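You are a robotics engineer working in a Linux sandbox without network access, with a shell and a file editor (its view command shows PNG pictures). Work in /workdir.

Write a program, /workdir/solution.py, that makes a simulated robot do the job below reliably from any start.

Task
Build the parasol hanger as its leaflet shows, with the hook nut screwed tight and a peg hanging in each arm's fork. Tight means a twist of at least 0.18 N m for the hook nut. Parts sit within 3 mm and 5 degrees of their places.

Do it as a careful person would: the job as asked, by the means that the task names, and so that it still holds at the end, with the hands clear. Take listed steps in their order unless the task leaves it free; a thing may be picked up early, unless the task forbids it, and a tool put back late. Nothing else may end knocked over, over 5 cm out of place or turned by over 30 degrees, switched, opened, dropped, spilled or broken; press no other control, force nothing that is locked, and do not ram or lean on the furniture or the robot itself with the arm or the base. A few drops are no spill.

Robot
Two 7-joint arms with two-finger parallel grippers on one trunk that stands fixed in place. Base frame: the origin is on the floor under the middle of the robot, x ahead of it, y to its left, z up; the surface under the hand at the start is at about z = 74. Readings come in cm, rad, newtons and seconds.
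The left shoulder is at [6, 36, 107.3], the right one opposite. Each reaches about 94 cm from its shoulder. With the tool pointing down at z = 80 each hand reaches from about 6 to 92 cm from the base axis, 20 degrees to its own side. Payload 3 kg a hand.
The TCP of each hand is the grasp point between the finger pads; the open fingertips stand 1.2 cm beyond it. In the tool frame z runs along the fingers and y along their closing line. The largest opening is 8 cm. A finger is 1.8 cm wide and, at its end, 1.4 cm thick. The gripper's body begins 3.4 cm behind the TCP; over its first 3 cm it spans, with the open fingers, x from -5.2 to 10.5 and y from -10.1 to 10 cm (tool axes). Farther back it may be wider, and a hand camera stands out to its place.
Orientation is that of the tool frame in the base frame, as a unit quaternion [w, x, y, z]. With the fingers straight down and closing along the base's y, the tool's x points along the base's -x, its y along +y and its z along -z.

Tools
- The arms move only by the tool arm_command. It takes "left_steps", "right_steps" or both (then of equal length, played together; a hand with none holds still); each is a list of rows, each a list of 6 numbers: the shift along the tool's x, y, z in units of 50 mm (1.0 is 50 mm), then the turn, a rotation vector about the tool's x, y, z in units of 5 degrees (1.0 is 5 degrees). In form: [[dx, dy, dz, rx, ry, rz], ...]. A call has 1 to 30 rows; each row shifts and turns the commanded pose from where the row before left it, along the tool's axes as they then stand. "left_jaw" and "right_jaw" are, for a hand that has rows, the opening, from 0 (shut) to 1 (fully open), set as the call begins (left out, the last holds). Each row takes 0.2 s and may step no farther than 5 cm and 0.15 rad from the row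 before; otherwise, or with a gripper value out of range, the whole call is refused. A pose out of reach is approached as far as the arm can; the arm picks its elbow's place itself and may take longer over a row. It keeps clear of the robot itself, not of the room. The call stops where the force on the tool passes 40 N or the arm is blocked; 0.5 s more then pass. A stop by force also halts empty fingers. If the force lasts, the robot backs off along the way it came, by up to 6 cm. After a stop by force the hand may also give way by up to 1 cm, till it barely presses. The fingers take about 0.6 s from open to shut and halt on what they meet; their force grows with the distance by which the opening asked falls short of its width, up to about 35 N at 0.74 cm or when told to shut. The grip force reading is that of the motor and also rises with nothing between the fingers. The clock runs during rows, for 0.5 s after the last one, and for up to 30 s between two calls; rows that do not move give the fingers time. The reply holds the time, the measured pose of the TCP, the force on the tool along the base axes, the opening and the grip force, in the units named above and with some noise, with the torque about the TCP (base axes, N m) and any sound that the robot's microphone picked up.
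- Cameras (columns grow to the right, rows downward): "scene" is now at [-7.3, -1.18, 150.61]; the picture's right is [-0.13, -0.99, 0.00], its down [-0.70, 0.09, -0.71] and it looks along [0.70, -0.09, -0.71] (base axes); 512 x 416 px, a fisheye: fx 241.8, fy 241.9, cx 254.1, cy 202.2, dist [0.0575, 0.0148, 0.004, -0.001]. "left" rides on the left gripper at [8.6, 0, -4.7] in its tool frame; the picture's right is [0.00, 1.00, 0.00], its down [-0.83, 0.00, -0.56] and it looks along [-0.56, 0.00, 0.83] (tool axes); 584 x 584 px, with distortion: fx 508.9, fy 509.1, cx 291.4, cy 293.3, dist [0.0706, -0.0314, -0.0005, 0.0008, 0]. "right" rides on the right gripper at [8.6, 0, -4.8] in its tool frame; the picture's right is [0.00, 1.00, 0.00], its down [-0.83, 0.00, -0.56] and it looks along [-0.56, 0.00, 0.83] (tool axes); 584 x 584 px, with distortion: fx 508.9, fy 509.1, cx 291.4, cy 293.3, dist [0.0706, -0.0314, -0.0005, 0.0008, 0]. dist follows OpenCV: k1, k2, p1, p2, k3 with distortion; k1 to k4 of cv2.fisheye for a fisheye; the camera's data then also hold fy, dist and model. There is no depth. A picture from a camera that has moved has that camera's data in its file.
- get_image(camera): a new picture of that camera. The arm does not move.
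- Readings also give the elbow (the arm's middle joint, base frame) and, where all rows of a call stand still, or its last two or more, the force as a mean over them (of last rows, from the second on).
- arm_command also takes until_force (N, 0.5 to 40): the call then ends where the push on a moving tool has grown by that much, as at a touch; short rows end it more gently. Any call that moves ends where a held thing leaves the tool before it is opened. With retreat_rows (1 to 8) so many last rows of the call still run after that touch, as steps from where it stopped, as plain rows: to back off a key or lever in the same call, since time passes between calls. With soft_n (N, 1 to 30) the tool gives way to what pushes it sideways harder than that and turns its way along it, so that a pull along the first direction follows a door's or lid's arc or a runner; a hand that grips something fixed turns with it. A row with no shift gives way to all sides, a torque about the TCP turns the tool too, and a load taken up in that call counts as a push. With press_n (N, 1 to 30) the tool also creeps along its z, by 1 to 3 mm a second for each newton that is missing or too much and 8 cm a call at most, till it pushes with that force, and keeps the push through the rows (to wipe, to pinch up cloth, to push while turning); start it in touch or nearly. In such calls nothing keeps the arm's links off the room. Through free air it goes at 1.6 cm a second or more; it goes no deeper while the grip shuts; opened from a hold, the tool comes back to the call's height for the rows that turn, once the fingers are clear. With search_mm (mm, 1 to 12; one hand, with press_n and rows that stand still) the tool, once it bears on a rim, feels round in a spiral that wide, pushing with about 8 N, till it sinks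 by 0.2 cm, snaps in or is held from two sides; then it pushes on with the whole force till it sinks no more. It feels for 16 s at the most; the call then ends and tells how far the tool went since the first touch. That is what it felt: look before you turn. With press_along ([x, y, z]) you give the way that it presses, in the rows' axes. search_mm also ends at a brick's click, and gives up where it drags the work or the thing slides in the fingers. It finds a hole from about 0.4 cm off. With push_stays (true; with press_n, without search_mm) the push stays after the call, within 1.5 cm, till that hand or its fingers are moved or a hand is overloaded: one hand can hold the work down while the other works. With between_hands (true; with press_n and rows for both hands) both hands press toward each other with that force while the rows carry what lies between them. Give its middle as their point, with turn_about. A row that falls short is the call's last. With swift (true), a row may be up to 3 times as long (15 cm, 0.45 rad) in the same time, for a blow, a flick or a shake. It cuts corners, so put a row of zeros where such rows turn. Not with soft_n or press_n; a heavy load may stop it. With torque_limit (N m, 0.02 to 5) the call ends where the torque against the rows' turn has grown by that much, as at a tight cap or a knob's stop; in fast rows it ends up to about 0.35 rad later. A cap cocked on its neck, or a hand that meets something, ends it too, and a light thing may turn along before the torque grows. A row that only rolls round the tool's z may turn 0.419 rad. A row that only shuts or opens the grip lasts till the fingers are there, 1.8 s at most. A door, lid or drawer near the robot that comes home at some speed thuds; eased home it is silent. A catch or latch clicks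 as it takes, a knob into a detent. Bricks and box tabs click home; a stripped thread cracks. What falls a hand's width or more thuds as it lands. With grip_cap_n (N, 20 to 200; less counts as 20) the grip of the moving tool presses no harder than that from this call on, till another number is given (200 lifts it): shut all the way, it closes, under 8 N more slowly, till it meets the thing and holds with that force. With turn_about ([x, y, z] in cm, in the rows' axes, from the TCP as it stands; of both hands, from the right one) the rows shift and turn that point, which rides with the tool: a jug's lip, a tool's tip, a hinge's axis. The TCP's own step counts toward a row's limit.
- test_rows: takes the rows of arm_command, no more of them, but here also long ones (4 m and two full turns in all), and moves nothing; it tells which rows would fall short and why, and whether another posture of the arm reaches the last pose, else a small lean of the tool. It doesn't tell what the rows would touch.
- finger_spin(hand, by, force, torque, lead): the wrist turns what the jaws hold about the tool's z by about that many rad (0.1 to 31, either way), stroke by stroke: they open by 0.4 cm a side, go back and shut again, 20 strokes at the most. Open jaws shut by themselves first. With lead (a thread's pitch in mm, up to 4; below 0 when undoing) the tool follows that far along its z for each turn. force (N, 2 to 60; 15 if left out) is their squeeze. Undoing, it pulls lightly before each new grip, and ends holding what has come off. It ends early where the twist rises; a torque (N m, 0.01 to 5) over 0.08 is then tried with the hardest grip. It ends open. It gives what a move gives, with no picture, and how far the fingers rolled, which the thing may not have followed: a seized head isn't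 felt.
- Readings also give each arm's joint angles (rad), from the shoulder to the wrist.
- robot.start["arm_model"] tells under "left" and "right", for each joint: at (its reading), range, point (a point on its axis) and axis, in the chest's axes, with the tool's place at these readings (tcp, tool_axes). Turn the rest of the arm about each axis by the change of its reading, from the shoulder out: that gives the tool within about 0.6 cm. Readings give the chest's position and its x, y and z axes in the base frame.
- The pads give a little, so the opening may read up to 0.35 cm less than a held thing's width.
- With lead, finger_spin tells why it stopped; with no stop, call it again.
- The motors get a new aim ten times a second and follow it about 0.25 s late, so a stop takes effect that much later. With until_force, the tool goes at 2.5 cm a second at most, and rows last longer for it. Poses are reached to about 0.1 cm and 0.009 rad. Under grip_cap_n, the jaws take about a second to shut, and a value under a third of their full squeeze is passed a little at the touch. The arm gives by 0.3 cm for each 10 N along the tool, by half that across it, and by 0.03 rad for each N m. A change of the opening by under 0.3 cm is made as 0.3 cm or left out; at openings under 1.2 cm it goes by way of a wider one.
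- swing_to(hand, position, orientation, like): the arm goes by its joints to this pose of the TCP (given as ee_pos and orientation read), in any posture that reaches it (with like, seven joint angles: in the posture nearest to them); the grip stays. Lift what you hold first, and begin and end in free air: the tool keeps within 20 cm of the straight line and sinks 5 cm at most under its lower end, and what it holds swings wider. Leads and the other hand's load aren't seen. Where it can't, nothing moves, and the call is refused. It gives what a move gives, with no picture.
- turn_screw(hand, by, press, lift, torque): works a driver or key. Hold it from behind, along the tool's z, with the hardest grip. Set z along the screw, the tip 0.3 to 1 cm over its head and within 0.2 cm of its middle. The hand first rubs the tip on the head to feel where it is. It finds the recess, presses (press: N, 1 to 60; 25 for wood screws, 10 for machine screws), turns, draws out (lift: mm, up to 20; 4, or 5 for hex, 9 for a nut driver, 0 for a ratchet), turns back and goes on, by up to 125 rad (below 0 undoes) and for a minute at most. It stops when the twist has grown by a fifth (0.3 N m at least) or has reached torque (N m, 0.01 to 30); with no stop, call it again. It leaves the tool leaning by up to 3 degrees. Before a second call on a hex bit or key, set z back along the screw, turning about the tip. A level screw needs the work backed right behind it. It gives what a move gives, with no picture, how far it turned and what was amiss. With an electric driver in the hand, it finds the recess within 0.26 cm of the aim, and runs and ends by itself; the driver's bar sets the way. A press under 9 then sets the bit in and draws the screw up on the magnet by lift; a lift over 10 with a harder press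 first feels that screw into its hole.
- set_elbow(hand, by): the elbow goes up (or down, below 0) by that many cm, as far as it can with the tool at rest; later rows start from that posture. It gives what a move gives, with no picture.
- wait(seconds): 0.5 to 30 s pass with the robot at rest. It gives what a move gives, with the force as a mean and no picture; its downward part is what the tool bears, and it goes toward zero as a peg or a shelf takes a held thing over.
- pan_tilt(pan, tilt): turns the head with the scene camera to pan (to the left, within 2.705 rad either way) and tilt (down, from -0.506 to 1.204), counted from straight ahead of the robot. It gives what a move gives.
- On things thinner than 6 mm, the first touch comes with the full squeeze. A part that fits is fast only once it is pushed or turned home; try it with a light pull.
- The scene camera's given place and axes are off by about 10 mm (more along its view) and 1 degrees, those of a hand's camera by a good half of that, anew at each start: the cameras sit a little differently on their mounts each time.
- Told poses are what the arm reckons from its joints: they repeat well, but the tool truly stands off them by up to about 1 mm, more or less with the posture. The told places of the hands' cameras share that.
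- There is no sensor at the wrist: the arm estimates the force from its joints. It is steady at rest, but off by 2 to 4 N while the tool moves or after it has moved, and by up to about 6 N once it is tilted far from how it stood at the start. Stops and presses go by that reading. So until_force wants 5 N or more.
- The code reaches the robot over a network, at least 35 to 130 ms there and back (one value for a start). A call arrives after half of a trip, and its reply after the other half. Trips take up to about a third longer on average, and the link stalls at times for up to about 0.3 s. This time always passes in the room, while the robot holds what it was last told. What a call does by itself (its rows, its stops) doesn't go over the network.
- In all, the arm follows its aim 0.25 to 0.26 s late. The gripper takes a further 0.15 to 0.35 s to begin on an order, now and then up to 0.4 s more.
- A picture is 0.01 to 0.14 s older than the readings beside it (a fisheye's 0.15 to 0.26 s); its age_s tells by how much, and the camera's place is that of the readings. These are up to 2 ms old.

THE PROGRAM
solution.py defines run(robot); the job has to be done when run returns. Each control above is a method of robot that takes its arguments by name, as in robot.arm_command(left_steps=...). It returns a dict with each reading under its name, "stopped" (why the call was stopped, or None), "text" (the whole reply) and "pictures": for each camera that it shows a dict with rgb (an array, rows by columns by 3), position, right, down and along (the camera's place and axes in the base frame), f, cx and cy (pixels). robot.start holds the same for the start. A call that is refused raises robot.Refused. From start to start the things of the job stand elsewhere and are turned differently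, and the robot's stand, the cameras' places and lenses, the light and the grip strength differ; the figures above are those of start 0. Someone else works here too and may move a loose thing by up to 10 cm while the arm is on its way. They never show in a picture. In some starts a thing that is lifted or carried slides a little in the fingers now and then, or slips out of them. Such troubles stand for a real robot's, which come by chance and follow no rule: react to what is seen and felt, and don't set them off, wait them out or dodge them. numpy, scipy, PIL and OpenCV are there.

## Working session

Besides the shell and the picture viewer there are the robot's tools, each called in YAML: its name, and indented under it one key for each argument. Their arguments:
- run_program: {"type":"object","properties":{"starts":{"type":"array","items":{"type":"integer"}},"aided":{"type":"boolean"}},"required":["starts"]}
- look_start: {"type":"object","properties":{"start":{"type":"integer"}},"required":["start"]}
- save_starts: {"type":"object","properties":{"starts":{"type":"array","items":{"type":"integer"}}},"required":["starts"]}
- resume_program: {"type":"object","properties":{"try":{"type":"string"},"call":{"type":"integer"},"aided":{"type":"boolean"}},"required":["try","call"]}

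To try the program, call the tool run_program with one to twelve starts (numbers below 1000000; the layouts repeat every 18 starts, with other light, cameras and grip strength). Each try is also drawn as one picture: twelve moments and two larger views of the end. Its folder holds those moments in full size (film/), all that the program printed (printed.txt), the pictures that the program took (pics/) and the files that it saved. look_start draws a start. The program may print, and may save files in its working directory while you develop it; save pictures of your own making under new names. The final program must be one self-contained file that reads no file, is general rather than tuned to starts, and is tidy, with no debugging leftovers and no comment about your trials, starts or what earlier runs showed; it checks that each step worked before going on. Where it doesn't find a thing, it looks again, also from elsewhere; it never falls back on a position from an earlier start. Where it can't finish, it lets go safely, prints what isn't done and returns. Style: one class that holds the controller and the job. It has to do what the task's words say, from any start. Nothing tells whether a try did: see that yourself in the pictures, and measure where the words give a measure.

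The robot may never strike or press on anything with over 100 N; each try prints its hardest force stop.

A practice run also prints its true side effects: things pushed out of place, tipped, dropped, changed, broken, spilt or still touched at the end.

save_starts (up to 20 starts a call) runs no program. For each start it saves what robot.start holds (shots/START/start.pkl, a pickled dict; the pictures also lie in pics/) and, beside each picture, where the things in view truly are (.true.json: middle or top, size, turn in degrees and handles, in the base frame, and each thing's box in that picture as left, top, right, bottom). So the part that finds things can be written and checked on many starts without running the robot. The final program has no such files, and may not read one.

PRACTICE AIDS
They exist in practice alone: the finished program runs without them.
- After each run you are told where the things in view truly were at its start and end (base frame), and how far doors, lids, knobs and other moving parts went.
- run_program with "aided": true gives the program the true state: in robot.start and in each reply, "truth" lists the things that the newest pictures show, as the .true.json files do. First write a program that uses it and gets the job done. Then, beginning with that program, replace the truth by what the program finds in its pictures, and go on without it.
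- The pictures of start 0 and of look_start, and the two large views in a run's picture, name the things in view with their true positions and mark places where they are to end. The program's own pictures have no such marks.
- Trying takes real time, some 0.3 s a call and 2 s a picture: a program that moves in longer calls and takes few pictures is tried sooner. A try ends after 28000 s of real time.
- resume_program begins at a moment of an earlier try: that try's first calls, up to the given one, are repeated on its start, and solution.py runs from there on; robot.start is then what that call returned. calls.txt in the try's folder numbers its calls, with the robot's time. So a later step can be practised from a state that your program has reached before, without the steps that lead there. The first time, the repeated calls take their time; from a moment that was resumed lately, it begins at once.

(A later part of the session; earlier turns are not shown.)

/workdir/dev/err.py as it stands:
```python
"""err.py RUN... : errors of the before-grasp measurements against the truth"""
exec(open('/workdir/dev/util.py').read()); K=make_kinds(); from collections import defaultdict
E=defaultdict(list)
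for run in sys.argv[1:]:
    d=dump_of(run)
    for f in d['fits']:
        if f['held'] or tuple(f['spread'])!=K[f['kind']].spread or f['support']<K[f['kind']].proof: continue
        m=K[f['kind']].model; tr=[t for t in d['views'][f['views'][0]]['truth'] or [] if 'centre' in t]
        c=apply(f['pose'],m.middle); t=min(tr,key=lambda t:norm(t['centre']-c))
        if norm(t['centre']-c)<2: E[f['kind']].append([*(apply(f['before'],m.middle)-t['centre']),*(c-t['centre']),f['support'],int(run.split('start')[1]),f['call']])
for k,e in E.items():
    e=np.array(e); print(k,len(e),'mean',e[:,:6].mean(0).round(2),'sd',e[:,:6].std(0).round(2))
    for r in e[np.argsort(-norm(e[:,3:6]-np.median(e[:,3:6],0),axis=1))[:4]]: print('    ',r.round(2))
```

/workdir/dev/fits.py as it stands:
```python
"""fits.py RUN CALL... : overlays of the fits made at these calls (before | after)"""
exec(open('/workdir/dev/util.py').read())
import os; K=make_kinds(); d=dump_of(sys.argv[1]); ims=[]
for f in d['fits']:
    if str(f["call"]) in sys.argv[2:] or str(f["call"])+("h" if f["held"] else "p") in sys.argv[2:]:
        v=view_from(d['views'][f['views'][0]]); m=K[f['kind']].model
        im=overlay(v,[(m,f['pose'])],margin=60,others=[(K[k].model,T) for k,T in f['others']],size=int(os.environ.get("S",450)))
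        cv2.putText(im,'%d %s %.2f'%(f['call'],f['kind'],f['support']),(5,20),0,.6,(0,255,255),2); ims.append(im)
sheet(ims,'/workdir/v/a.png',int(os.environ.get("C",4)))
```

View /workdir/runs/020_start18/film.png

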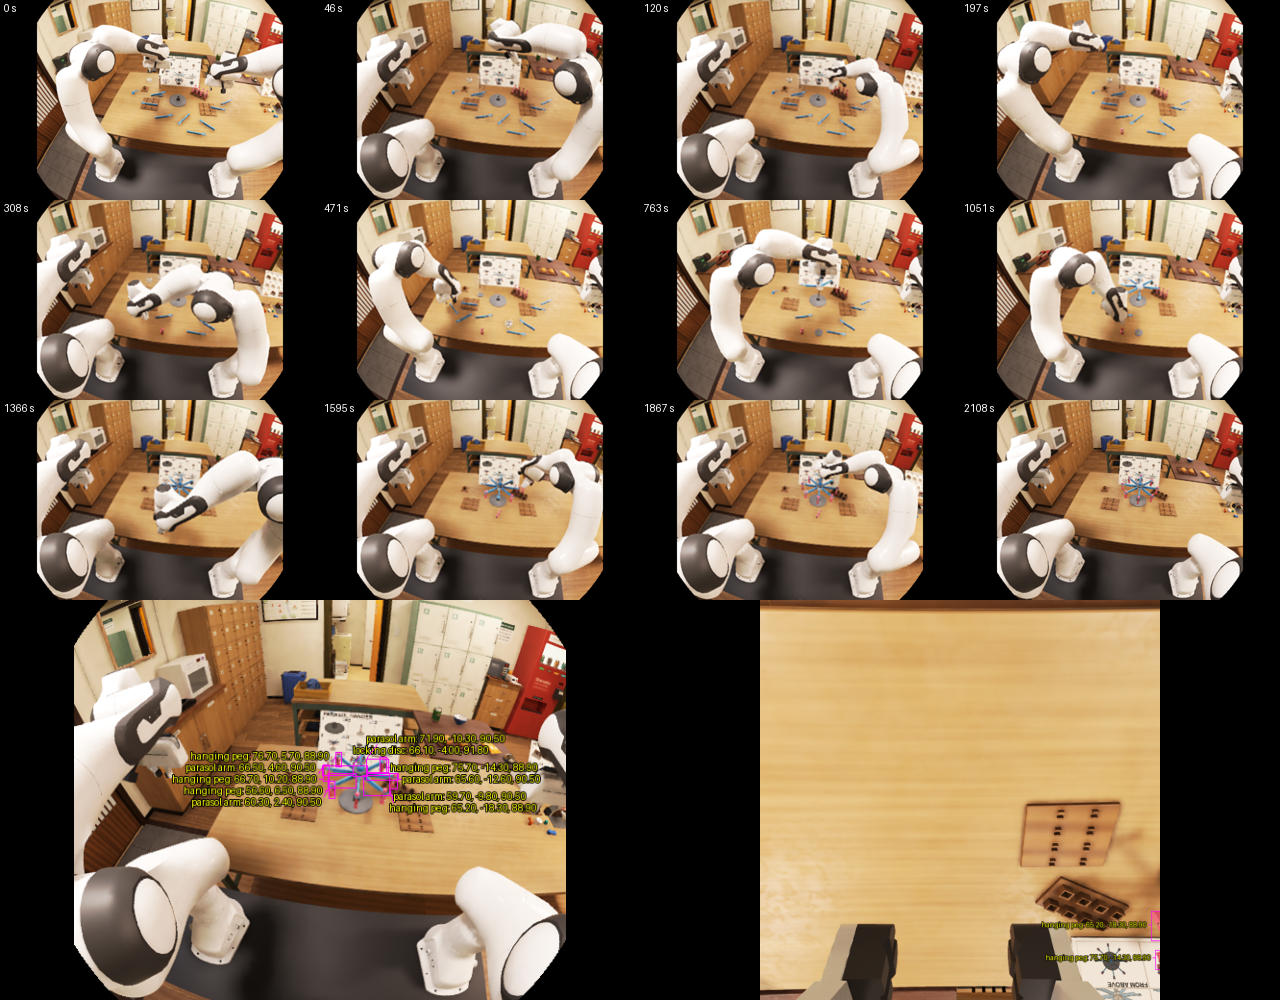

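```bash
cd /workdir; for s in 20 21 22 24 27 29 31 34; do echo $s $(tail -2 runs/020_start$s/log.txt | cut -c1-100) $(cat runs/020_start$s/printed.txt | cut -c1-200); done; free -m; cat /sys/fs/cgroup/memory.events /sys/fs/cgroup/memory.peak /sys/fs/cgroup/memory.max 2>/dev/null; dmesg 2>/dev/null | tail -5; df -h /workdir | tail -1
```

```text
20 #50 72.1 arm_c l 1 {'left_jaw': 1.0} [57.17, 9.53, 107.33] F [0.2, 0.1, 1.1] Tz -0.08 w 7.99 > take_stock (12)
21 #50 75.4 arm_c l 1 {'left_jaw': 1.0} [67.83, 4.54, 107.26] F [0.7, 3.6, 2.4] Tz -0.03 w 7.99 > take_stock (12)
22 #50 75.8 arm_c l 1 {'left_jaw': 1.0} [67.83, -5.86, 107.31] F [2.4, -0.9, 1.1] Tz -0.25 w 8.01 > take_stock (12)
24 #50 75.3 arm_c l 1 {'left_jaw': 1.0} [56.96, 5.18, 107.22] F [0.2, -0.3, 1.4] Tz -0.14 w 8.0 > take_stock (12)
27 #50 74.0 arm_c l 1 {'left_jaw': 1.0} [62.07, 14.42, 107.19] F [-0.5, 1.2, 0.6] Tz 0.1 w 8.01 > take_stock (12)
29 #50 70.3 arm_c l 1 {'left_jaw': 1.0} [56.51, 9.52, 107.22] F [-3.8, -0.3, 1.7] Tz 0.16 w 8.0 > take_stock (12)
31 #50 73.1 arm_c l 1 {'left_jaw': 1.0} [66.91, -0.26, 107.27] F [1.3, 1.0, -0.3] Tz 0.03 w 8.0 > take_stock (12)
34 #50 71.8 arm_c l 1 {'left_jaw': 1.0} [61.49, 14.26, 107.23] F [0.4, -1.0, -1.9] Tz 0.25 w 8.0 > take_stock (12)
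               total        used        free      shared  buff/cache   available
Mem:            3984         367        3407          13         439        3616
Swap:              0           0           0
/dev/vda        252G  5.6G   76G   7% /
```

```bash
cd /workdir; cat src/30_vision.py src/35_search.py
```

```text
# ---------------------------------------------------------------- pictures

PAD_CORNER = (1.31, 0.78, 0.665)    # the outer corner of a pad's dark side face, from the TCP of the shut hand


def make_view(picture, camera, hidden=()):
    """A picture ready for measuring; camera is its pose and hidden lists (model, pose) before it."""
    rgb = cv2.GaussianBlur(picture["rgb"].astype(np.float32), (0, 0), 0.7)
    red, green, blue = cv2.split(rgb)
    total = red + green + blue + 30
    grain = np.median(np.abs(green - cv2.GaussianBlur(green, (0, 0), 1.5))[::3, ::3])
    tints = {"blue": np.clip((np.minimum(blue, 1.4 * green) - red) / total / 0.1 - 0.3, 0, 1),
             "pink": np.clip((red + blue - 2 * green) / total / 0.1 - 0.9, 0, 1) * (red > blue)}
    tints["pale"] = (np.clip(1.3 - (red - blue) / total / 0.16, 0, 1) * np.clip(total / 40 - 3.2, 0, 1)
                     * (1 - tints["blue"]) * (1 - tints["pink"]))
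    return Record(rgb=rgb, tints=tints, faint=1.2 + 5 * grain, camera=camera, hidden=list(hidden),
                  lens=np.array([[picture["f"], 0, picture["cx"]], [0, picture["fy"], picture["cy"]], [0, 0, 1]]),
                  dist=np.asarray(picture["dist"], float), size=np.array(rgb.shape[1::-1]))


def project(view, points):
    """The pixels of points and their depths along the view."""
    local = apply(inv(view.camera), points)
    x, y = np.clip(local[:, :2] / np.maximum(local[:, 2:], 1e-3), -1.2, 1.2).T
    k1, k2, p1, p2, k3 = view.dist
    r2 = x * x + y * y
    gain = 1 + r2 * (k1 + r2 * (k2 + r2 * k3))
    bent = np.column_stack([x * gain + 2 * p1 * x * y + p2 * (r2 + 2 * x * x),
                            y * gain + 2 * p2 * x * y + p1 * (r2 + 2 * y * y)])
    return bent * view.lens.diagonal()[:2] + view.lens[:2, 2], local[:, 2]


def sight_lines(view, pixels):
    """The directions of pixels in the camera's own axes, scaled to a depth of 1."""
    flat = cv2.undistortPoints(np.asarray(pixels, float).reshape(-1, 1, 2), view.lens, view.dist)[:, 0]
    return np.column_stack([flat, np.ones(len(flat))])


def on_plane(view, pixels, height):
    """Where the sight lines through pixels meet the level plane at that height."""
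    rays = sight_lines(view, pixels) @ view.camera[:3, :3].T
    return view.camera[:3, 3] + rays * (height - view.camera[2, 3]) / np.minimum(rays[:, 2:], -1e-3)


def in_picture(view, pixels, depths, border=4):
    return (depths > 1) & np.all((pixels > border) & (pixels < view.size - 1 - border), axis=1)


def pick_values(image, pixels):
    flat = np.asarray(pixels, np.float32).reshape(len(pixels), -1, 2)
    values = cv2.remap(image, flat[..., 0], flat[..., 1], cv2.INTER_LINEAR, borderMode=cv2.BORDER_REPLICATE)
    return values.reshape(np.shape(pixels)[:-1] + image.shape[2:])


def unhidden(view, points, others=()):
    """Which points no finger and none of the other (model, pose) pairs hides from the camera."""
    free = np.ones(len(points), bool)
    eye = view.camera[:3, 3]
    for model, pose in [(m, view.camera @ p) for m, p in view.hidden] + list(others):
        back = inv(pose)
        way, middle = unit(points - eye), apply(pose, model.middle) - eye
        near = np.flatnonzero(free & (norm(np.cross(way, middle), axis=1) < model.radius))
        if len(near):
            free[near] = first_hit(model, apply(back, eye), apply(back, points[near])) > 0.998
    return free


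def outline(view, model, pose, others=(), spacing=3.0):
    """The points on a model's edges that a view shows, or None if there are hardly any."""
    eye = apply(inv(pose), view.camera[:3, 3])
    sight = unit(eye - model.point)
    face1, face2 = np.sum(sight * model.n1, axis=1), np.sum(sight * model.n2, axis=1)
    index = np.flatnonzero((face1 * face2 < 0) | (model.sharp & (face1 > 0) & (face2 > 0)))
    points = apply(pose, model.point[index])
    pixels, depths = project(view, points)
    along = project(view, apply(pose, model.point[index] + 0.01 * model.tangent[index]))[0] - pixels
    keep = np.flatnonzero(in_picture(view, pixels, depths) & (norm(along, axis=1) * depths > 1.0))
    keep = keep[first_hit(model, eye, model.point[index[keep]]) > 0.998]
    cells = np.floor(pixels[keep] / spacing) @ (1, 4096)
    keep = keep[np.unique(cells, return_index=True)[1]]
    keep = keep[unhidden(view, points[keep], others)]
    if len(keep) < 6:
        return None
    index, pixels, depths = index[keep], pixels[keep], depths[keep]
    normal = unit(along[keep] @ [[0, 1], [-1, 0]])
    bulge = project(view, apply(pose, model.point[index] + 0.01 * (model.n1 + model.n2)[index]))[0] - pixels
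    normal *= np.where(np.sum(bulge * normal, axis=1) < 0, -1, 1)[:, None]
    beside = points[keep] + (normal @ view.camera[:3, :2].T) * depths[:, None] * 3 / view.lens[0, 0]
    rim = np.isinf(first_hit(model, eye, apply(inv(pose), beside)))
    return Record(point=model.point[index], pixel=pixels, normal=normal, rim=rim)


def edge_peaks(view, line, reach, tint):
    """Offsets along each outline point's normal at which the picture has an edge, and their merits."""
    steps = np.arange(-reach - 2, reach + 2.1, 0.5)
    grid = line.pixel[:, None] + steps[:, None] * line.normal[:, None]
    side = line.normal[:, None] @ [[0, 1], [-1, 0]]
    strips = np.stack([pick_values(view.rgb, grid + k * side) for k in (-2, -0.7, 0.7, 2)])
    slopes = strips[:, :, 2:] - strips[:, :, :-2]
    mean = slopes.mean(axis=0)
    strength = norm(mean, axis=-1)
    before, here, after = strength[:, 2:-4], strength[:, 3:-3], strength[:, 4:-2]
    offsets = steps[4:-4] + 0.25 * np.clip((after - before) / np.maximum(2 * here - before - after, 1e-6), -1, 1)
    aligned = np.clip(1.5 - 1.5 * norm(slopes - mean, axis=-1).mean(axis=0)[:, 3:-3] / (here + 1e-6), 0, 1)
    merit = ((here >= before) & (here > after)) * aligned * here ** 2 / (here ** 2 + (2 * view.faint) ** 2)
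    if tint:
        colour = pick_values(view.tints[tint], grid)
        inside, outside = colour[:, :-8], colour[:, 8:]
        merit *= 0.05 + 0.95 * np.where(line.rim[:, None], inside * (1 - 0.7 * outside), np.maximum(inside, outside))
    return offsets, merit


def fit(views, model, guess, spread, others=(), reach=10, axes=None, pivot=None, spacing=3.0):
    """Lays a model onto the edges in views.

    spread holds how far the guess may be off: three shifts (cm) of the pivot and three turns
    (degrees), along axes (the base's if left out). Returns the pose, the share of the outline that
    the pictures support, the number of outline points, a merit made of both by which to rank fits,
    and the covariance in the terms of spread.
    """
    axes = np.eye(3) if axes is None else axes[:3, :3]
    centre = apply(guess, model.middle if pivot is None else pivot)
    prior = np.diag(1 / np.r_[spread[:3], np.radians(spread[3:])] ** 2)
    state, pose, normal_matrix = np.zeros(6), guess, prior
    widths = [w for w in (24, 14, 8, 4.5) if w < reach] + [2.5, 1.5]
    for width in [reach] + widths + [None]:
        seen = []
        for view in views:
            line = outline(view, model, pose, others, spacing * (1 if (width or 0) < 5 else 1.7))
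            if line is not None:
                seen.append((view, line, *edge_peaks(view, line, max(width or 0, 2.5), model.tint)))
        if not seen:
            return Record(pose=guess, support=0.0, count=0, merit=-9.0, covariance=inv(prior))
        if width is None:
            break
        for _ in range(4):
            normal_matrix, gradient = prior.copy(), -prior @ state
            for view, line, offsets, merit in seen:
                points = apply(pose, line.point)
                pixels, depths = project(view, points)
                at = np.sum((pixels - line.pixel) * line.normal, axis=1)[:, None]
                chance = merit * np.exp(-0.5 * ((offsets - at) / (0.45 * width)) ** 2)
                total = chance.sum(axis=1)
                error = np.sum(chance * (offsets - at), axis=1) / (total + 1e-9)
                weight = total / (total + 0.25) / max(1.0, 0.35 * width) ** 2 * min(1, 80 / len(total))
                flat = apply(inv(view.camera), points)[:, :2] / depths[:, None]
                pull = np.column_stack([line.normal, -np.sum(line.normal * flat, axis=1)])
                pull = pull @ view.camera[:3, :3].T * (view.lens[0, 0] / depths[:, None])
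                jacobian = np.hstack([pull @ axes, np.cross(points - centre - axes @ state[:3], pull) @ axes])
                normal_matrix += jacobian.T @ (weight[:, None] * jacobian)
                gradient += jacobian.T @ (weight * error)
            state += np.linalg.solve(normal_matrix, gradient)
            pose = shift(*(axes @ state[:3])) @ twist(axes @ state[3:], centre) @ guess
    hits = np.concatenate([(merit * (np.abs(offsets) < 1.1)).max(axis=1) for _, _, offsets, merit in seen])
    return Record(pose=pose, support=hits.mean(), count=len(hits), merit=(hits.mean() - 0.25) * np.sqrt(len(hits)),
                  covariance=inv(normal_matrix))


def best_of(results):
    return max(results, key=lambda result: result.merit)


def doubled(x, y):
    """Directions with their angles doubled, so that opposite ones agree and crossing ones cancel."""
    return np.stack([x * x - y * y, 2 * x * y], axis=-1)


def alignments(view, model, guess, others, reach):
    """The guess, shifted across a view by up to reach (cm) to where its outline runs along edges."""
    line = outline(view, model, guess, others, 8)
    if line is None:
        return []
    dx, dy = cv2.Sobel(view.rgb, -1, 1, 0) / 4, cv2.Sobel(view.rgb, -1, 0, 1) / 4
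    edges = cv2.GaussianBlur(doubled(dx, dy).sum(axis=2), (0, 0), 1.5)
    edges /= cv2.GaussianBlur((dx * dx + dy * dy).sum(axis=2), (0, 0), 1.5)[..., None] + (2 * view.faint) ** 2
    if model.tint:
        edges *= cv2.dilate(view.tints[model.tint], np.ones((9, 9)))[..., None]
    scale = view.lens[0, 0] / np.mean(project(view, apply(guess, line.point))[1])
    steps = np.arange(-reach * scale, reach * scale, 2)
    shifts = np.stack(np.meshgrid(steps, steps), axis=-1)
    score = sum(pick_values(edges, pixel + shifts) @ way for pixel, way in zip(line.pixel, doubled(*line.normal.T)))
    peaks = score == cv2.dilate(score, np.ones((7, 7)))
    return [shift(*(view.camera[:3, :2] @ offset / scale)) @ guess for offset in shifts[peaks][np.argsort(-score[peaks])[:3]]]


def finger_model(width):
    """The two fingers as the hand's camera sees them, in the tool's frame."""
    y = width / 2
    return solid(mirrored(np.vstack([box((-1.35, 1.35), (y, y + 1.3), (0.7,)), box((-1.35, 1.35), (y, y + 1.4), (-0.7,)),
                                     box((-0.9, 0.9), (y, y + 1.3), (1.1,))]), Y)
                 + mirrored(np.vstack([box((-1.35, 1.35), (y, y + 1.4), (-0.7,)), box((-1.35, 1.35), (y, y + 3), (-3.4,))]), Y))


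def pad_offset(view, width):
    """Where the finger pads seem to be, for a view whose camera is given in the tool's frame."""
    x, y, z = PAD_CORNER
    model = solid(mirrored(box((x - 0.3, x), (width / 2, width / 2 + y), (z - 1.41, z)), Y))
    keep = np.all(np.abs(model.point + (0, 0, 2)) > (x - 0.01, width / 2 + 0.25, z + 0.75), axis=1)
    for name in ("point", "tangent", "n1", "n2", "sharp"):
        setattr(model, name, getattr(model, name)[keep])
    grey = np.log(cv2.GaussianBlur(view.rgb.sum(axis=2), (0, 0), 2) + 30)
    offsets = np.mgrid[-1.8:1.81:0.1, -1.8:1.81:0.1, -3:3.01:0.2].reshape(3, -1).T @ view.camera[:3, :3].T
    contrast = np.zeros(len(offsets))
    for point, outward in zip(model.point[:24], unit((model.n1 + model.n2) * (0, 1, 1))):
        outside, inside = (pick_values(grey, project(view, point + step * outward + offsets)[0].reshape(37, -1, 2))
                           for step in (0.12, -0.12))
        contrast += np.clip(outside - inside, -1, 0.7).ravel()
    return fit([view], model, shift(*offsets[contrast.argmax()]), (0.3, 0.3, 0.3, 0.01, 0.01, 0.01), reach=8)


# ---------------------------------------------------------------- finding things on the table

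CELL = 0.3
GROUND = np.moveaxis(np.mgrid[20:106:CELL, -70:70:CELL], 0, -1)    # the part of the table within the arms' reach


def rest(model, tilt, step=15, period=360, mark=None):
    """A way to lie on the table, with the mark that shows it from above at each heading."""
    mark = [apply(tilt, piece) for piece in mark or model.pieces]
    low, high = np.vstack(mark).min(axis=0), np.vstack(mark).max(axis=0)
    middle, floor = (low + high) / 2, apply(tilt, model.corners)[:, 2].min()
    half = int((norm(high[:2] - low[:2]) / 2 + 2) / CELL)
    headings, stencils = np.arange(0, period, step), []
    for angle in headings:
        blank = np.ones((2 * half + 1,) * 2, np.uint8)
        for piece in mark:
            cells = apply(turn(Z, angle), piece - middle)[:, 1::-1] / CELL + half
            cv2.fillConvexPoly(blank, cv2.convexHull(np.int32(16 * cells)), 0, shift=4)
        away = cv2.distanceTransform(blank, cv2.DIST_L2, 3) * CELL
        inside, halo = away == 0, (away > 0.55) & (away < 1.6)
        stencils.append(np.float32(inside / inside.sum() - halo / halo.sum()))
    return Record(pose=shift(-middle[0], -middle[1], -floor) @ tilt, height=middle[2] - floor,
                  headings=headings, stencils=stencils)


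def plan_view(views, images, weights, height):
    """The weighted mean of images, one for each view, as seen from above on a level plane."""
    points = np.column_stack([GROUND.reshape(-1, 2), np.full(GROUND.size // 2, height)])
    total, sum_of_weights = np.zeros(GROUND.shape[:2], np.float32), 1e-3
    for view, image, weight in zip(views, images, weights):
        pixels, depths = project(view, points)
        seen = in_picture(view, pixels, depths).reshape(total.shape)
        pixels = pixels.reshape(GROUND.shape)
        weight = seen * pick_values(weight, pixels / 4)
        total += weight * pick_values(cv2.GaussianBlur(image, (0, 0), 1), pixels)
        sum_of_weights = sum_of_weights + weight
    nearby = cv2.GaussianBlur(total, (0, 0), 10) / cv2.GaussianBlur(sum_of_weights, (0, 0), 10)
    return (total + 0.1 * nearby) / (sum_of_weights + 0.1), sum_of_weights > 0.5


def open_ground(view, table, others):
    """A quarter-size mask of where a view shows neither the fingers nor those other things."""
    pixels = np.mgrid[:view.size[0]:4, :view.size[1]:4].T
    free = unhidden(view, on_plane(view, pixels.reshape(-1, 2), table), others).reshape(pixels.shape[:2])
    return cv2.erode(np.float32(free), np.ones((3, 3)))


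def best_views(views, point, count):
    """The views that have a point nearest to their middle."""
    offsets = [angle_between(point - view.camera[:3, 3], view.camera[:3, 2]) for view in views]
    return [views[i] for i in np.argsort(offsets)[:count] if offsets[i] < 40]


def search(views, kind, rests, count, table, known):
    """The poses of up to count things of a kind that rest in those ways, besides the known things."""
    others = [(thing.kind.model, thing.pose) for thing in known]
    alike = [pair for pair, thing in zip(others, known) if kind.colour in (thing.kind.colour, "pale") or thing.kind.name == "leaflet"]
    masks = [open_ground(view, table, alike) for view in views]
    tries, scores = [], []
    for way in rests:
        colour, seen = plan_view(views, [view.tints[kind.colour] for view in views], masks, table + way.height)
        tries += [(way, angle) for angle in way.headings]
        scores += [seen * cv2.filter2D(colour, -1, stencil, borderType=cv2.BORDER_REPLICATE) for stencil in way.stencils]
    scores = np.array(scores)
    peaks, found = scores.max(axis=0), []
    for _ in range(2 * count + 8):
        cell = np.unravel_index(peaks.argmax(), peaks.shape)
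        sure = [result.peak for result in found if result.support > 1.3 * kind.proof]
        if peaks[cell] < (0.75 * min(sure) if len(sure) >= count else 0.12):
            break
        near = tuple(slice(max(c - 8, 0), c + 9) for c in cell)
        local, spots = scores[:, near[0], near[1]].reshape(len(tries), -1), GROUND[near].reshape(-1, 2)
        best, guesses = local.max(axis=1), []
        for i in np.argsort(-best):
            way, angle = tries[i]
            rivals = [(a, score) for w, a, score, _ in guesses if w is way]
            if best[i] > 0.4 * peaks[cell] and all(abs(a - angle) > 14 and best[i] > 0.75 * score for a, score in rivals):
                guesses.append((way, angle, best[i], shift(*spots[local[i].argmax()], table) @ turn(Z, angle) @ way.pose))
        chosen = best_views(views, np.r_[GROUND[cell], table + guesses[0][0].height], 4)
        rough = [fit(chosen[:2], kind.model, guess, kind.spread, others, spacing=5) for *_, guess in guesses]
        rough.sort(key=lambda result: -result.merit)
        result = best_of(fit(chosen, kind.model, result.pose, kind.spread, others, reach=6) for result in rough[:3])
        taken = np.r_[GROUND[cell], table][None]
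        if result.support > kind.proof and result.count > 40:
            taken = np.vstack([taken, apply(result.pose, kind.model.skin)])
            if all(overlap(kind.model, result.pose, earlier.pose) < 0.25 for earlier in found):
                result.peak = peaks[cell]
                found.append(result)
                others.append((kind.model, result.pose))
        peaks[cKDTree(taken[:, :2]).query(GROUND, distance_upper_bound=2)[0] < 2] = 0
    return [result.pose for result in sorted(found, key=lambda result: -result.support)[:count]]


def find_leaflet(views, model, table):
    """The leaflet's pose, from the long pale edge on which it stands, or None."""
    masks = [open_ground(view, table, ()) for view in views]
    pale = plan_view(views, [view.tints["pale"] for view in views], masks, table)[0]
    best, guess = 0.3, None
    for angle in range(-40, 41, 4):
        depth, across = np.moveaxis(np.mgrid[-80:81, -80:81].T.swapaxes(0, 1) * CELL @ turn(Z, angle)[:2, :2], -1, 0)
        sheet = (depth > 0) & (depth < 4) & (np.abs(across) < 21)
        border = (depth > -3) & (depth < 4) & (np.abs(across) < 25) & ~sheet
        score = cv2.filter2D(pale, -1, np.float32(sheet / sheet.sum() - border / border.sum()), borderType=cv2.BORDER_CONSTANT)
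        if score.max() > best:
            best, guess = score.max(), shift(*GROUND.reshape(-1, 2)[score.argmax()], table) @ turn(Z, angle)
    return guess if guess is None else fit(views, model, guess, (1, 1, 0.02, 0.02, 0.02, 3), reach=14, spacing=6).pose


def overlap(model, pose, other):
    """The share of a model's skin at one pose that lies on or in the same model at another."""
    return np.mean(depth_in(model, apply(inv(other) @ pose, model.skin[::3])) > -0.3)
```

```bash
cd /workdir; cat dev/lg; dev/lg 020_start23 140 160 200 | head -50; dev/lg 020_start23 283 306 200 | head -60
```

```text
#!/bin/bash
# lg RUN FROM TO : log lines between two call numbers, shortened
awk -v a=$2 -v b=$3 '/^   #/{n=substr($1,2)+0} n>=a&&n<=b' /workdir/runs/$1/log.txt | grep -v -E "wait |pic (left|right)" | sed -E 's/ sd \[.*//; s/stopped in row ([0-9]+) \([a-z ]+\): the force on the tool changed.*/STOP\1/; s/arm_c //; s/until_force/uf/; s/ +/ /g' | cut -c1-${4:-210}
> confirm arm[17.76 8.78 73.94|0.2 -0.5 45.0] 
 = measure arm[17.76 8.78 73.94|0.2 -0.5 45.0] -> fit[17.73 8.52 74.01|-0.4 0.1 44.9] sup 0.93 n321
> restage (57)
 = direct_plan (57) -> plan(arm[63.46 9.09 73.91|-0.6 -0.5 2.0] right [4.00 0.00 2.15|180.0 0.0 180.0] cost 6.2 None) 8.7s
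> grasp right arm[63.46 9.09 73.91|-0.6 -0.5 2.0] grip[4.00 0.00 2.15|180.0 0.0 180.0] [0.00 0.00 7.00|0.0 0.0 0.0]
 #141 358.9 r 1 {'right_jaw': 0.3} [20.46, 11.43, 83.04] F [0.3, 0.5, -1.8] Tz 0.06 w 2.41 
 #142 362.1 swing r [67.48, 9.25, 83.05] F [-1.0, 0.8, -0.7] Tz 0.06 w 2.41 dq 0.00
 = measure arm[63.46 9.09 73.91|-0.6 -0.5 2.0] -> fit[63.51 8.93 73.98|-0.6 0.0 2.0] sup 0.93 n325
 #145 365.5 r 1 [67.51, 9.1, 80.23] F [-1.3, -0.7, 0.0] Tz -0.03 w 2.41 
 #146 368.1 r 9 {'uf': 8} [67.55, 9.14, 76.04] F [0.2, 0.4, -0.8] Tz 0.12 w 2.41 
 #147 369.5 r 1 {'right_jaw': 0.0} [67.55, 9.14, 76.03] F [0.3, 0.4, -0.9] Tz 0.13 w 0.54 
 #148 371.3 r 5 [67.52, 9.13, 82.99] F [0.6, 1.1, -0.1] Tz 0.08 w 0.54 
> set_down right (54)
 REFUSED swing_to it found no way there; nothing moved
 #149 373.8 swing r [47.18, 21.78, 83.09] F [2.1, 0.7, -0.1] Tz 0.1 w 0.54 dq 0.01
 REFUSED swing_to it found no way there; nothing moved
 #150 375.6 swing r [36.02, 24.41, 83.22] F [1.5, 1.7, -1.4] Tz 0.06 w 0.54 dq 0.01
 REFUSED swing_to it found no way there; nothing moved
 #151 377.2 swing r [30.41, 24.72, 83.21] F [-0.2, 1.4, -0.7] Tz 0.05 w 0.54 dq 0.02
 REFUSED swing_to it found no way there; nothing moved
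!!! Mishap: it found no way there; nothing moved
CHECKPOINT 151
> put_aside right
> set_down right (54)
 #153 385.5 swing r [28.51, 24.51, 83.08] F [1.2, 0.9, 0.1] Tz -0.13 w 0.54 dq 0.05
 = measure_load arm[32.51 24.53 80.95|0.0 0.2 -179.9] -> fit[32.73 24.41 80.98|-0.1 -0.2 -179.5] sup 0.93 n170
 = line_up right -> seat[32.48 24.50 73.91|0.0 0.0 180.0] 1.6s
 #156 393.0 r 12 {'uf': 8} [28.44, 24.5, 77.45] F [0.3, -0.1, 1.6] Tz 0.01 w 0.54 
 #157 396.0 r 11 {'uf': 6} [28.47, 24.58, 76.04] F [-0.4, -1.6, 7.0] Tz -0.03 w 0.54 
> release right [0.00 0.00 7.00|0.0 0.0 0.0]
 #158 397.7 r 1 {'right_jaw': 0.3} [28.47, 24.56, 76.04] F [-0.1, -1.5, 1.4] Tz -0.05 w 2.41 
 #159 399.1 r 3 [28.38, 24.47, 82.68] F [0.5, 0.0, -0.8] Tz -0.08 w 2.41 
 #283 744.0 r 4 {'uf': 8} [57.45, -0.57, 93.27] F [1.7, -0.1, -0.6] Tz 0.08 w 0.54 STOP4
 = measure_load arm[60.24 -3.24 91.05|-0.7 -1.8 137.0] -> fit[60.48 -3.55 91.40|-0.6 3.8 136.9] sup 0.81 n151
 = measure hub[61.28 -4.26 88.99|0.8 -1.9 91.9] -> fit[61.32 -4.31 88.97|0.2 -1.0 91.8] sup 0.75 n1590
 = misplacement arm[60.48 -3.55 91.40|-0.6 3.8 136.9] -> 0.37 2.09 4.7 0.0s
> feel right
 #286 768.5 r 3 {'press_n': 12, 'search_mm': 4, 'press_along': [0.014469782953255702, 0.009305860412093822, 0.9998520022199667]} [57.47, -0.36, 89.47] F [-0.6, 1.6, 10.8] Tz 0.05 w 0.58 the right tool
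 = measure_load arm[60.47 -3.29 88.15|-1.1 11.9 135.1] -> fit[60.60 -3.53 88.16|-0.9 11.9 135.0] sup 0.00 n14
 = measure hub[61.32 -4.31 88.97|0.2 -1.0 91.8] -> fit[61.22 -4.19 89.01|-2.9 2.5 89.6] sup 0.71 n1730
 = misplacement arm[60.47 -3.29 88.15|-1.1 11.9 135.1] -> 0.25 -1.16 12.9 0.0s
 #289 776.2 r 9 [57.52, -0.9, 93.45] F [-1.1, -1.2, -0.6] Tz -0.12 w 0.58 
 #290 777.8 r 3 [57.47, -0.9, 94.51] F [-1.2, -0.4, -2.1] Tz -0.12 w 0.58 
 #291 779.3 r 1 [57.49, -1.01, 98.02] F [0.6, 1.1, -0.5] Tz 0.06 w 0.58 
 #292 781.5 swing r [56.05, -4.58, 98.86] F [1.1, 1.7, -1.4] Tz 0.05 w 0.58 dq 0.07
 #293 784.1 r 9 {'uf': 10} [56.04, -4.57, 94.83] F [1.4, 0.2, 0.1] Tz 0.26 w 0.58 
 = measure_load arm[59.86 -4.40 92.70|-1.1 -0.0 -178.1] -> fit[60.64 -4.59 95.23|-0.9 35.2 -178.8] sup 0.33 n105
 = measure hub[61.32 -4.31 88.97|0.2 -1.0 91.8] -> fit[61.31 -4.15 89.01|1.6 -1.6 91.4] sup 0.72 n1480
 = line_up right -> seat[59.82 -4.20 89.37|-1.6 -1.6 -178.5] 2.6s
 #296 790.1 r 3 {'uf': 8} [56.13, -4.48, 93.97] F [0.4, -0.5, 0.3] Tz 0.04 w 0.58 
 #297 791.7 r 4 {'uf': 8} [56.09, -4.44, 92.73] F [0.5, 1.2, 0.0] Tz 0.08 w 0.58 
 = measure_load arm[59.84 -4.29 90.46|-1.3 -1.5 -178.5] -> fit[60.69 -4.46 92.36|-1.2 22.9 -179.1] sup 0.14 n105
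 = measure hub[61.31 -4.15 89.01|1.6 -1.6 91.4] -> fit[61.27 -4.17 88.98|1.8 -1.6 91.4] sup 0.72 n1679
 = misplacement arm[59.84 -4.29 90.46|-1.3 -1.5 -178.5] -> 0.09 1.11 0.4 0.0s
> push_home right
 = misplacement arm[59.84 -4.29 90.46|-1.3 -1.5 -178.5] -> 0.09 1.11 0.4 0.0s
 #300 799.9 r 5 {'uf': 8} [56.31, -4.53, 91.81] F [-1.8, 1.3, 5.8] Tz 0.12 w 0.58 
 = misplacement arm[60.08 -4.37 89.58|-1.4 -1.2 -178.5] -> 0.34 0.23 0.6 0.0s
> release right [0.00 0.00 5.00|0.0 0.0 0.0]
 #301 801.8 r 1 {'right_jaw': 0.3} [56.3, -4.54, 91.82] F [0.4, 1.0, -0.2] Tz 0.05 w 2.38 
 #302 803.2 r 3 [56.29, -4.62, 96.5] F [0.4, 0.6, -0.6] Tz -0.04 w 2.38 
 = measure hub[61.27 -4.17 88.98|1.8 -1.6 91.4] -> fit[61.48 -4.18 89.02|1.2 -2.7 90.4] sup 0.71 n1282
> confirm arm[59.98 -4.21 89.37|-2.7 -1.2 -179.5] 
 = measure arm[59.98 -4.21 89.37|-2.7 -1.2 -179.5] -> fit[60.04 -4.23 89.29|-2.4 -1.7 -180.0] sup 0.00 n270
!!! Mishap: the arm did not stay where it was put
CHECKPOINT 304
> survey
 #306 808.9 l 1 {'left_jaw': 1.0} [27.97, 50.01, 116.0] F [0.5, -1.0, -0.7] Tz 0.04 w 7.99 
```

```bash
cd /workdir; dev/lg 020_start23 160 284 200 | grep -v -E "^ = misp|^> release|^> confirm" | cut -c1-170 | tail -105
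```

```text
> add post
 = direct_plan (3) -> plan(post[86.78 26.70 73.96|0.2 -0.7 77.0] left [0.00 0.00 15.31|-180.0 -12.0 -90.0] cost 0.4 None) 0.1s
 #199 517.0 swing r [28.02, -50.02, 115.98] F [2.1, -0.4, 1.3] Tz 0.04 w 2.24 dq 0.00
> grasp left post[86.78 26.70 73.96|0.2 -0.7 77.0] grip[0.00 0.00 15.31|-180.0 -12.0 -90.0] [0.00 0.00 7.00|0.0 0.0 0.0]
 #200 518.9 l 1 {'left_jaw': 0.4} [27.97, 49.99, 116.0] F [0.2, 0.9, 0.0] Tz 0.12 w 3.2 
 #201 523.7 swing l [86.78, 26.47, 96.24] F [1.4, 2.9, -0.7] Tz 0.12 w 3.2 dq 0.05
 = measure post[86.78 26.70 73.96|0.2 -0.7 77.0] -> fit[86.87 26.41 74.00|-0.0 -0.1 79.1] sup 0.73 n374
 #204 527.7 l 1 [86.83, 26.39, 93.42] F [1.6, 0.7, -1.1] Tz 0.04 w 3.2 
 #205 530.3 l 9 {'uf': 8} [86.84, 26.39, 89.3] F [1.9, 0.3, -1.6] Tz 0.17 w 3.2 
 #206 531.9 l 1 {'left_jaw': 0.0} [86.85, 26.39, 89.3] F [2.0, 0.2, -1.8] Tz 0.17 w 1.36 
 #207 533.7 l 5 [86.83, 26.43, 96.3] F [0.2, 0.6, -2.2] Tz 0.06 w 1.36 
> insert left (4)
 #208 540.3 swing l [61.09, -4.01, 100.42] F [-0.5, 0.9, -1.2] Tz 0.0 w 1.36 dq 0.01
 #209 543.1 l 9 {'uf': 10} [61.05, -3.99, 96.48] F [0.7, 0.1, -0.6] Tz 0.01 w 1.36 
 = measure_load post[61.02 -4.09 81.13|-0.1 -0.4 -89.4] -> fit[60.90 -4.05 81.15|-0.3 -0.4 -89.2] sup 0.83 n325
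 = measure foot[61.02 -4.06 73.98|0.1 0.2 90.4] -> fit[60.88 -4.08 74.05|0.1 0.2 90.2] sup 0.79 n566
 = line_up left -> seat[60.88 -4.08 75.20|-0.1 -0.2 -89.8] 2.4s
 #212 550.5 l 5 {'uf': 8} [60.85, -4.01, 94.85] F [0.5, -0.1, -0.8] Tz -0.06 w 1.36 
 #213 552.1 l 4 {'uf': 8} [60.94, -4.0, 93.4] F [0.2, -0.9, -0.9] Tz -0.03 w 1.39 
 = measure_load post[60.85 -4.11 78.12|-0.2 -0.4 -89.8] -> fit[60.84 -4.08 78.09|-0.3 -0.4 -90.0] sup 0.82 n358
 = measure foot[60.88 -4.08 74.05|0.1 0.2 90.2] -> fit[60.90 -4.07 74.06|0.1 0.1 90.2] sup 0.76 n612
> push_home left
 #216 560.3 l 12 {'uf': 8} [60.97, -3.96, 90.51] F [0.4, 0.4, 0.5] Tz 0.01 w 1.36 
 #217 561.7 l 1 {'left_jaw': 0.4} [60.93, -3.93, 90.39] F [-0.6, -0.3, 0.6] Tz 0.0 w 3.2 
 #218 563.1 l 3 [60.92, -3.9, 95.48] F [-0.3, -0.8, -0.8] Tz -0.02 w 3.2 
 = measure foot[60.90 -4.07 74.06|0.1 0.1 90.2] -> fit[60.87 -4.08 74.07|0.1 0.2 90.3] sup 0.76 n556
 = measure post[60.88 -4.07 75.22|-0.1 -0.2 -89.7] -> fit[60.85 -4.08 75.25|-0.2 -0.2 -89.7] sup 0.77 n415
CHECKPOINT 220
> clear_way
> add hub
 = direct_plan (31) -> plan(hub[48.80 32.89 73.96|-0.2 0.0 80.3] left [0.00 0.00 1.91|180.0 -12.0 45.0] cost 2.7 None) 0.5s
> grasp left hub[48.80 32.89 73.96|-0.2 0.0 80.3] grip[0.00 0.00 1.91|180.0 -12.0 45.0] [0.00 0.00 7.00|0.0 0.0 0.0]
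 #222 588.0 l 1 {'left_jaw': 0.9025} [60.91, -3.91, 95.47] F [-0.4, -1.0, -0.7] Tz -0.01 w 7.17 
 #223 589.4 l 2 [60.87, -3.88, 99.47] F [-1.7, 2.3, -0.8] Tz 0.16 w 7.17 
 #224 592.2 swing l [48.77, 32.96, 82.82] F [0.4, -0.8, -0.5] Tz 0.25 w 7.17 dq 0.03
 = measure hub[48.80 32.89 73.96|-0.2 0.0 80.3] -> fit[48.91 33.05 74.08|0.0 0.3 81.2] sup 0.72 n1182
 #227 597.3 l 1 [48.92, 33.01, 80.06] F [-0.7, -0.3, -0.4] Tz 0.22 w 7.17 
 #228 600.0 l 9 {'uf': 8} [48.95, 33.0, 75.91] F [-0.9, 0.6, 0.5] Tz 0.16 w 7.17 
 #229 601.9 l 1 {'left_jaw': 0.0} [48.95, 33.0, 75.92] F [-1.0, 0.6, 0.6] Tz 0.15 w 5.41 
 #230 603.7 l 5 [48.91, 33.06, 82.97] F [-1.2, 0.9, -1.4] Tz 0.06 w 5.41 
> insert left (4)
 #231 607.2 swing l [60.96, -4.0, 102.41] F [0.3, 1.3, -2.3] Tz 0.14 w 5.41 dq 0.03
 #232 609.7 l 9 {'uf': 10} [60.94, -4.0, 98.55] F [-0.7, -0.7, -1.3] Tz 0.09 w 5.41 
 = measure_load hub[60.94 -4.00 96.65|-0.1 0.1 90.5] -> fit[60.95 -3.97 96.73|-0.1 0.2 90.5] sup 0.62 n1254
 = measure post[60.85 -4.08 75.25|-0.2 -0.2 -89.7] -> fit[60.83 -4.02 75.28|-0.1 -0.3 -89.5] sup 0.77 n250
 = line_up left -> seat[60.86 -3.96 89.08|0.1 0.3 90.5] 6.9s
 #235 627.5 l 7 {'uf': 8} [60.82, -3.81, 95.67] F [0.4, -1.4, -0.6] Tz 0.16 w 5.41 
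 #236 630.3 l 9 {'uf': 8} [60.85, -3.95, 92.22] F [-0.1, -0.6, -0.1] Tz 0.12 w 5.41 
 = measure_load hub[60.90 -3.99 90.41|-0.1 0.2 90.5] -> fit[60.84 -3.95 90.39|-0.1 0.3 90.5] sup 0.61 n1256
 = measure post[60.83 -4.02 75.28|-0.1 -0.3 -89.5] -> fit[60.82 -4.01 75.28|-0.2 -0.2 -89.6] sup 0.74 n88
> push_home left
 #239 645.7 l 6 {'uf': 8} [60.74, -3.91, 90.87] F [-0.6, 0.9, -0.2] Tz 0.07 w 5.41 
 #240 646.9 l 1 {'left_jaw': 0.9025} [60.77, -3.9, 90.78] F [-1.0, 1.0, -0.3] Tz 0.12 w 7.21 
 #241 648.4 l 3 [60.75, -3.94, 95.87] F [0.7, 0.2, -1.2] Tz 0.03 w 7.21 
 = measure post[60.82 -4.01 75.28|-0.2 -0.2 -89.6] -> fit[60.75 -3.93 75.10|-0.7 0.3 -89.5] sup 0.63 n104
 = measure hub[60.92 -4.00 88.90|0.7 -0.3 90.5] -> fit[60.84 -3.92 89.06|0.0 0.3 90.5] sup 0.72 n1281
CHECKPOINT 243
> add arm
 = direct_plan (66) -> plan(arm[41.66 11.72 73.91|-0.1 -0.3 90.5] right [4.00 0.00 2.15|180.0 0.0 180.0] cost 0.0 None) 0.1s
 #245 659.7 swing l [27.95, 50.01, 116.02] F [2.0, 0.4, -1.3] Tz 0.14 w 7.21 dq 0.00
> grasp right arm[41.66 11.72 73.91|-0.1 -0.3 90.5] grip[4.00 0.00 2.15|180.0 0.0 180.0] [0.00 0.00 7.00|0.0 0.0 0.0]
 #246 660.7 r 1 {'right_jaw': 0.3} [28.03, -50.02, 115.99] F [0.6, 1.7, -1.1] Tz 0.2 w 2.24 
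 #247 664.5 swing r [41.56, 15.75, 83.07] F [1.3, -0.8, 0.2] Tz -0.06 w 2.24 dq 0.03
 = measure arm[41.66 11.72 73.91|-0.1 -0.3 90.5] -> fit[41.72 11.78 74.00|-0.5 0.1 90.4] sup 0.91 n318
 #250 667.6 r 1 [41.63, 15.83, 80.35] F [-0.5, 0.2, 0.1] Tz 0.0 w 2.24 
 #251 670.2 r 9 {'uf': 8} [41.64, 15.86, 76.07] F [1.1, 0.2, 0.6] Tz 0.07 w 2.24 
 #252 671.6 r 1 {'right_jaw': 0.0} [41.64, 15.86, 76.06] F [1.3, 0.3, 1.1] Tz 0.08 w 0.54 
 #253 673.5 r 5 [41.7, 15.88, 83.07] F [0.9, 0.5, -1.1] Tz -0.09 w 0.54 
> insert right (8)
 #254 677.6 swing r [64.77, -7.75, 102.97] F [0.5, 0.9, -0.7] Tz -0.16 w 0.54 dq 0.01
 #255 678.7 r 2 [64.75, -7.74, 99.02] F [0.2, 0.6, -0.6] Tz -0.02 w 0.54 
 #256 681.1 r 8 {'uf': 10} [64.77, -7.76, 94.95] F [0.7, 0.5, 0.1] Tz 0.09 w 0.54 
 = measure_load arm[61.94 -4.95 92.83|-0.1 -0.1 -44.7] -> fit[62.00 -4.99 92.89|-1.3 -0.9 -44.1] sup 0.82 n168
 = measure hub[60.84 -3.92 89.06|0.0 0.3 90.5] -> fit[61.01 -4.00 88.97|0.2 0.5 90.5] sup 0.78 n1500
 = line_up right -> seat[62.08 -5.05 89.29|-0.5 -0.2 -44.5] 2.5s
 #259 687.5 r 4 {'uf': 8} [64.91, -7.76, 93.72] F [0.3, -0.3, 1.0] Tz 0.07 w 0.54 
 #260 689.1 r 4 {'uf': 8} [64.91, -7.76, 92.5] F [-0.1, -0.7, 0.3] Tz 0.13 w 0.54 
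 = measure_load arm[62.10 -5.01 90.45|-0.5 -0.2 -44.6] -> fit[62.14 -4.88 90.45|-0.5 1.4 -44.6] sup 0.84 n129
 = measure hub[61.01 -4.00 88.97|0.2 0.5 90.5] -> fit[61.09 -3.98 88.95|0.4 0.6 91.7] sup 0.75 n1617
> push_home right
 #263 697.0 r 5 {'uf': 8} [64.94, -7.72, 91.38] F [0.5, -0.5, 2.2] Tz 0.1 w 0.54 
 #264 698.6 r 1 {'right_jaw': 0.3} [64.95, -7.74, 91.27] F [0.2, -0.3, 0.3] Tz 0.09 w 2.41 
 #265 700.1 r 3 [64.94, -7.74, 96.23] F [0.2, 0.5, -1.7] Tz 0.05 w 2.41 
 = measure hub[61.09 -3.98 88.95|0.4 0.6 91.7] -> fit[61.13 -4.09 89.00|1.2 -0.9 91.9] sup 0.77 n1374
 = measure arm[62.23 -5.12 89.28|-0.2 1.5 -43.1] -> fit[62.15 -5.00 89.52|-0.1 3.5 -43.1] sup 0.68 n299
CHECKPOINT 267
> add arm
 = direct_plan (55) -> plan(arm[63.00 -56.26 73.91|-0.3 -0.0 135.2] right [4.00 0.00 2.15|180.0 0.0 180.0] cost 0.0 None) 0.1s
> grasp right arm[63.00 -56.26 73.91|-0.3 -0.0 135.2] grip[4.00 0.00 2.15|180.0 0.0 180.0] [0.00 0.00 7.00|0.0 0.0 0.0]
 #269 706.8 r 1 {'right_jaw': 0.3} [64.93, -7.74, 96.25] F [-0.1, 0.7, -1.4] Tz -0.01 w 2.41 
 #270 713.3 swing r [60.13, -53.46, 83.07] F [1.3, 1.3, -0.1] Tz 0.23 w 2.41 dq 0.04
 = measure arm[63.00 -56.26 73.91|-0.3 -0.0 135.2] -> fit[63.01 -56.23 74.04|-0.4 0.2 135.2] sup 0.94 n319
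 #273 717.0 r 1 [60.1, -53.39, 80.27] F [1.1, 1.4, -1.1] Tz 0.01 w 2.41 
 #274 719.6 r 9 {'uf': 8} [60.07, -53.36, 76.09] F [1.2, 0.1, 0.2] Tz -0.01 w 2.41 
 #275 721.0 r 1 {'right_jaw': 0.0} [60.07, -53.35, 76.09] F [1.2, 0.2, 0.2] Tz -0.02 w 0.54 
 #276 722.8 r 5 [60.05, -53.32, 82.98] F [1.0, 0.8, -2.1] Tz -0.05 w 0.54 
> insert right (7)
 #277 728.7 swing r [57.23, -0.4, 103.09] F [-0.4, 0.1, -1.4] Tz 0.1 w 0.54 dq 0.01
 #278 729.9 r 2 [57.23, -0.38, 98.97] F [0.0, -0.2, 0.8] Tz 0.11 w 0.54 
 #279 732.4 r 8 {'uf': 10} [57.28, -0.35, 95.03] F [1.5, -0.7, 1.0] Tz 0.1 w 0.54 
 = measure_load arm[60.16 -3.05 92.81|0.3 -1.4 137.1] -> fit[60.17 -3.11 92.79|0.1 -2.1 137.6] sup 0.93 n165
 = measure hub[61.13 -4.09 89.00|1.2 -0.9 91.9] -> fit[61.28 -4.26 88.99|0.8 -1.9 91.9] sup 0.77 n1354
 = line_up right -> seat[60.20 -3.24 89.36|-0.8 -1.9 136.9] 2.6s
 #282 742.0 r 3 {'uf': 8} [57.46, -0.79, 93.91] F [0.3, 0.7, -0.5] Tz 0.14 w 0.54 
 #283 744.0 r 4 {'uf': 8} [57.45, -0.57, 93.27] F [1.7, -0.1, -0.6] Tz 0.08 w 0.54 STOP4
```

```bash
cd /workdir; python3 dev/err.py 020_start23 2>&1 | tail -30 | cut -c1-200; python3 dev/fits.py 020_start23 282h 282p 285h 285p 288h 288p 295h 299h 304p
```

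```text
nut 1 mean [-0.11  0.19 -0.1  -0.22 -0.05  0.15] sd [0. 0. 0. 0. 0. 0.]
     [-0.11  0.19 -0.1  -0.22 -0.05  0.15  0.55 23.   74.  ]
disc 1 mean [-0.18  0.08  0.04 -0.14 -0.04 -0.05] sd [0. 0. 0. 0. 0. 0.]
     [-0.18  0.08  0.04 -0.14 -0.04 -0.05  0.78 23.   92.  ]
arm 14 mean [-0.01 -0.2  -0.02  0.07 -0.16  0.13] sd [0.12 0.14 0.11 0.17 0.14 0.14]
     [ -0.03  -0.34   0.14  -0.39  -0.08   0.45   0.82  23.   416.  ]
     [ -0.03  -0.11  -0.01   0.02  -0.37   0.45   0.94  23.   110.  ]
     [ -0.05  -0.09   0.03   0.31   0.1    0.11   0.89  23.   439.  ]
     [ -0.02  -0.01  -0.03   0.02   0.13   0.04   0.8   23.   525.  ]
post 1 mean [-0.12  0.29 -0.04 -0.04  0.1   0.  ] sd [0. 0. 0. 0. 0. 0.]
     [ -0.12   0.29  -0.04  -0.04   0.1    0.     0.73  23.   203.  ]
hub 1 mean [-0.2  -0.11 -0.04 -0.09  0.06  0.08] sd [0. 0. 0. 0. 0. 0.]
     [ -0.2   -0.11  -0.04  -0.09   0.06   0.08   0.72  23.   226.  ]
```

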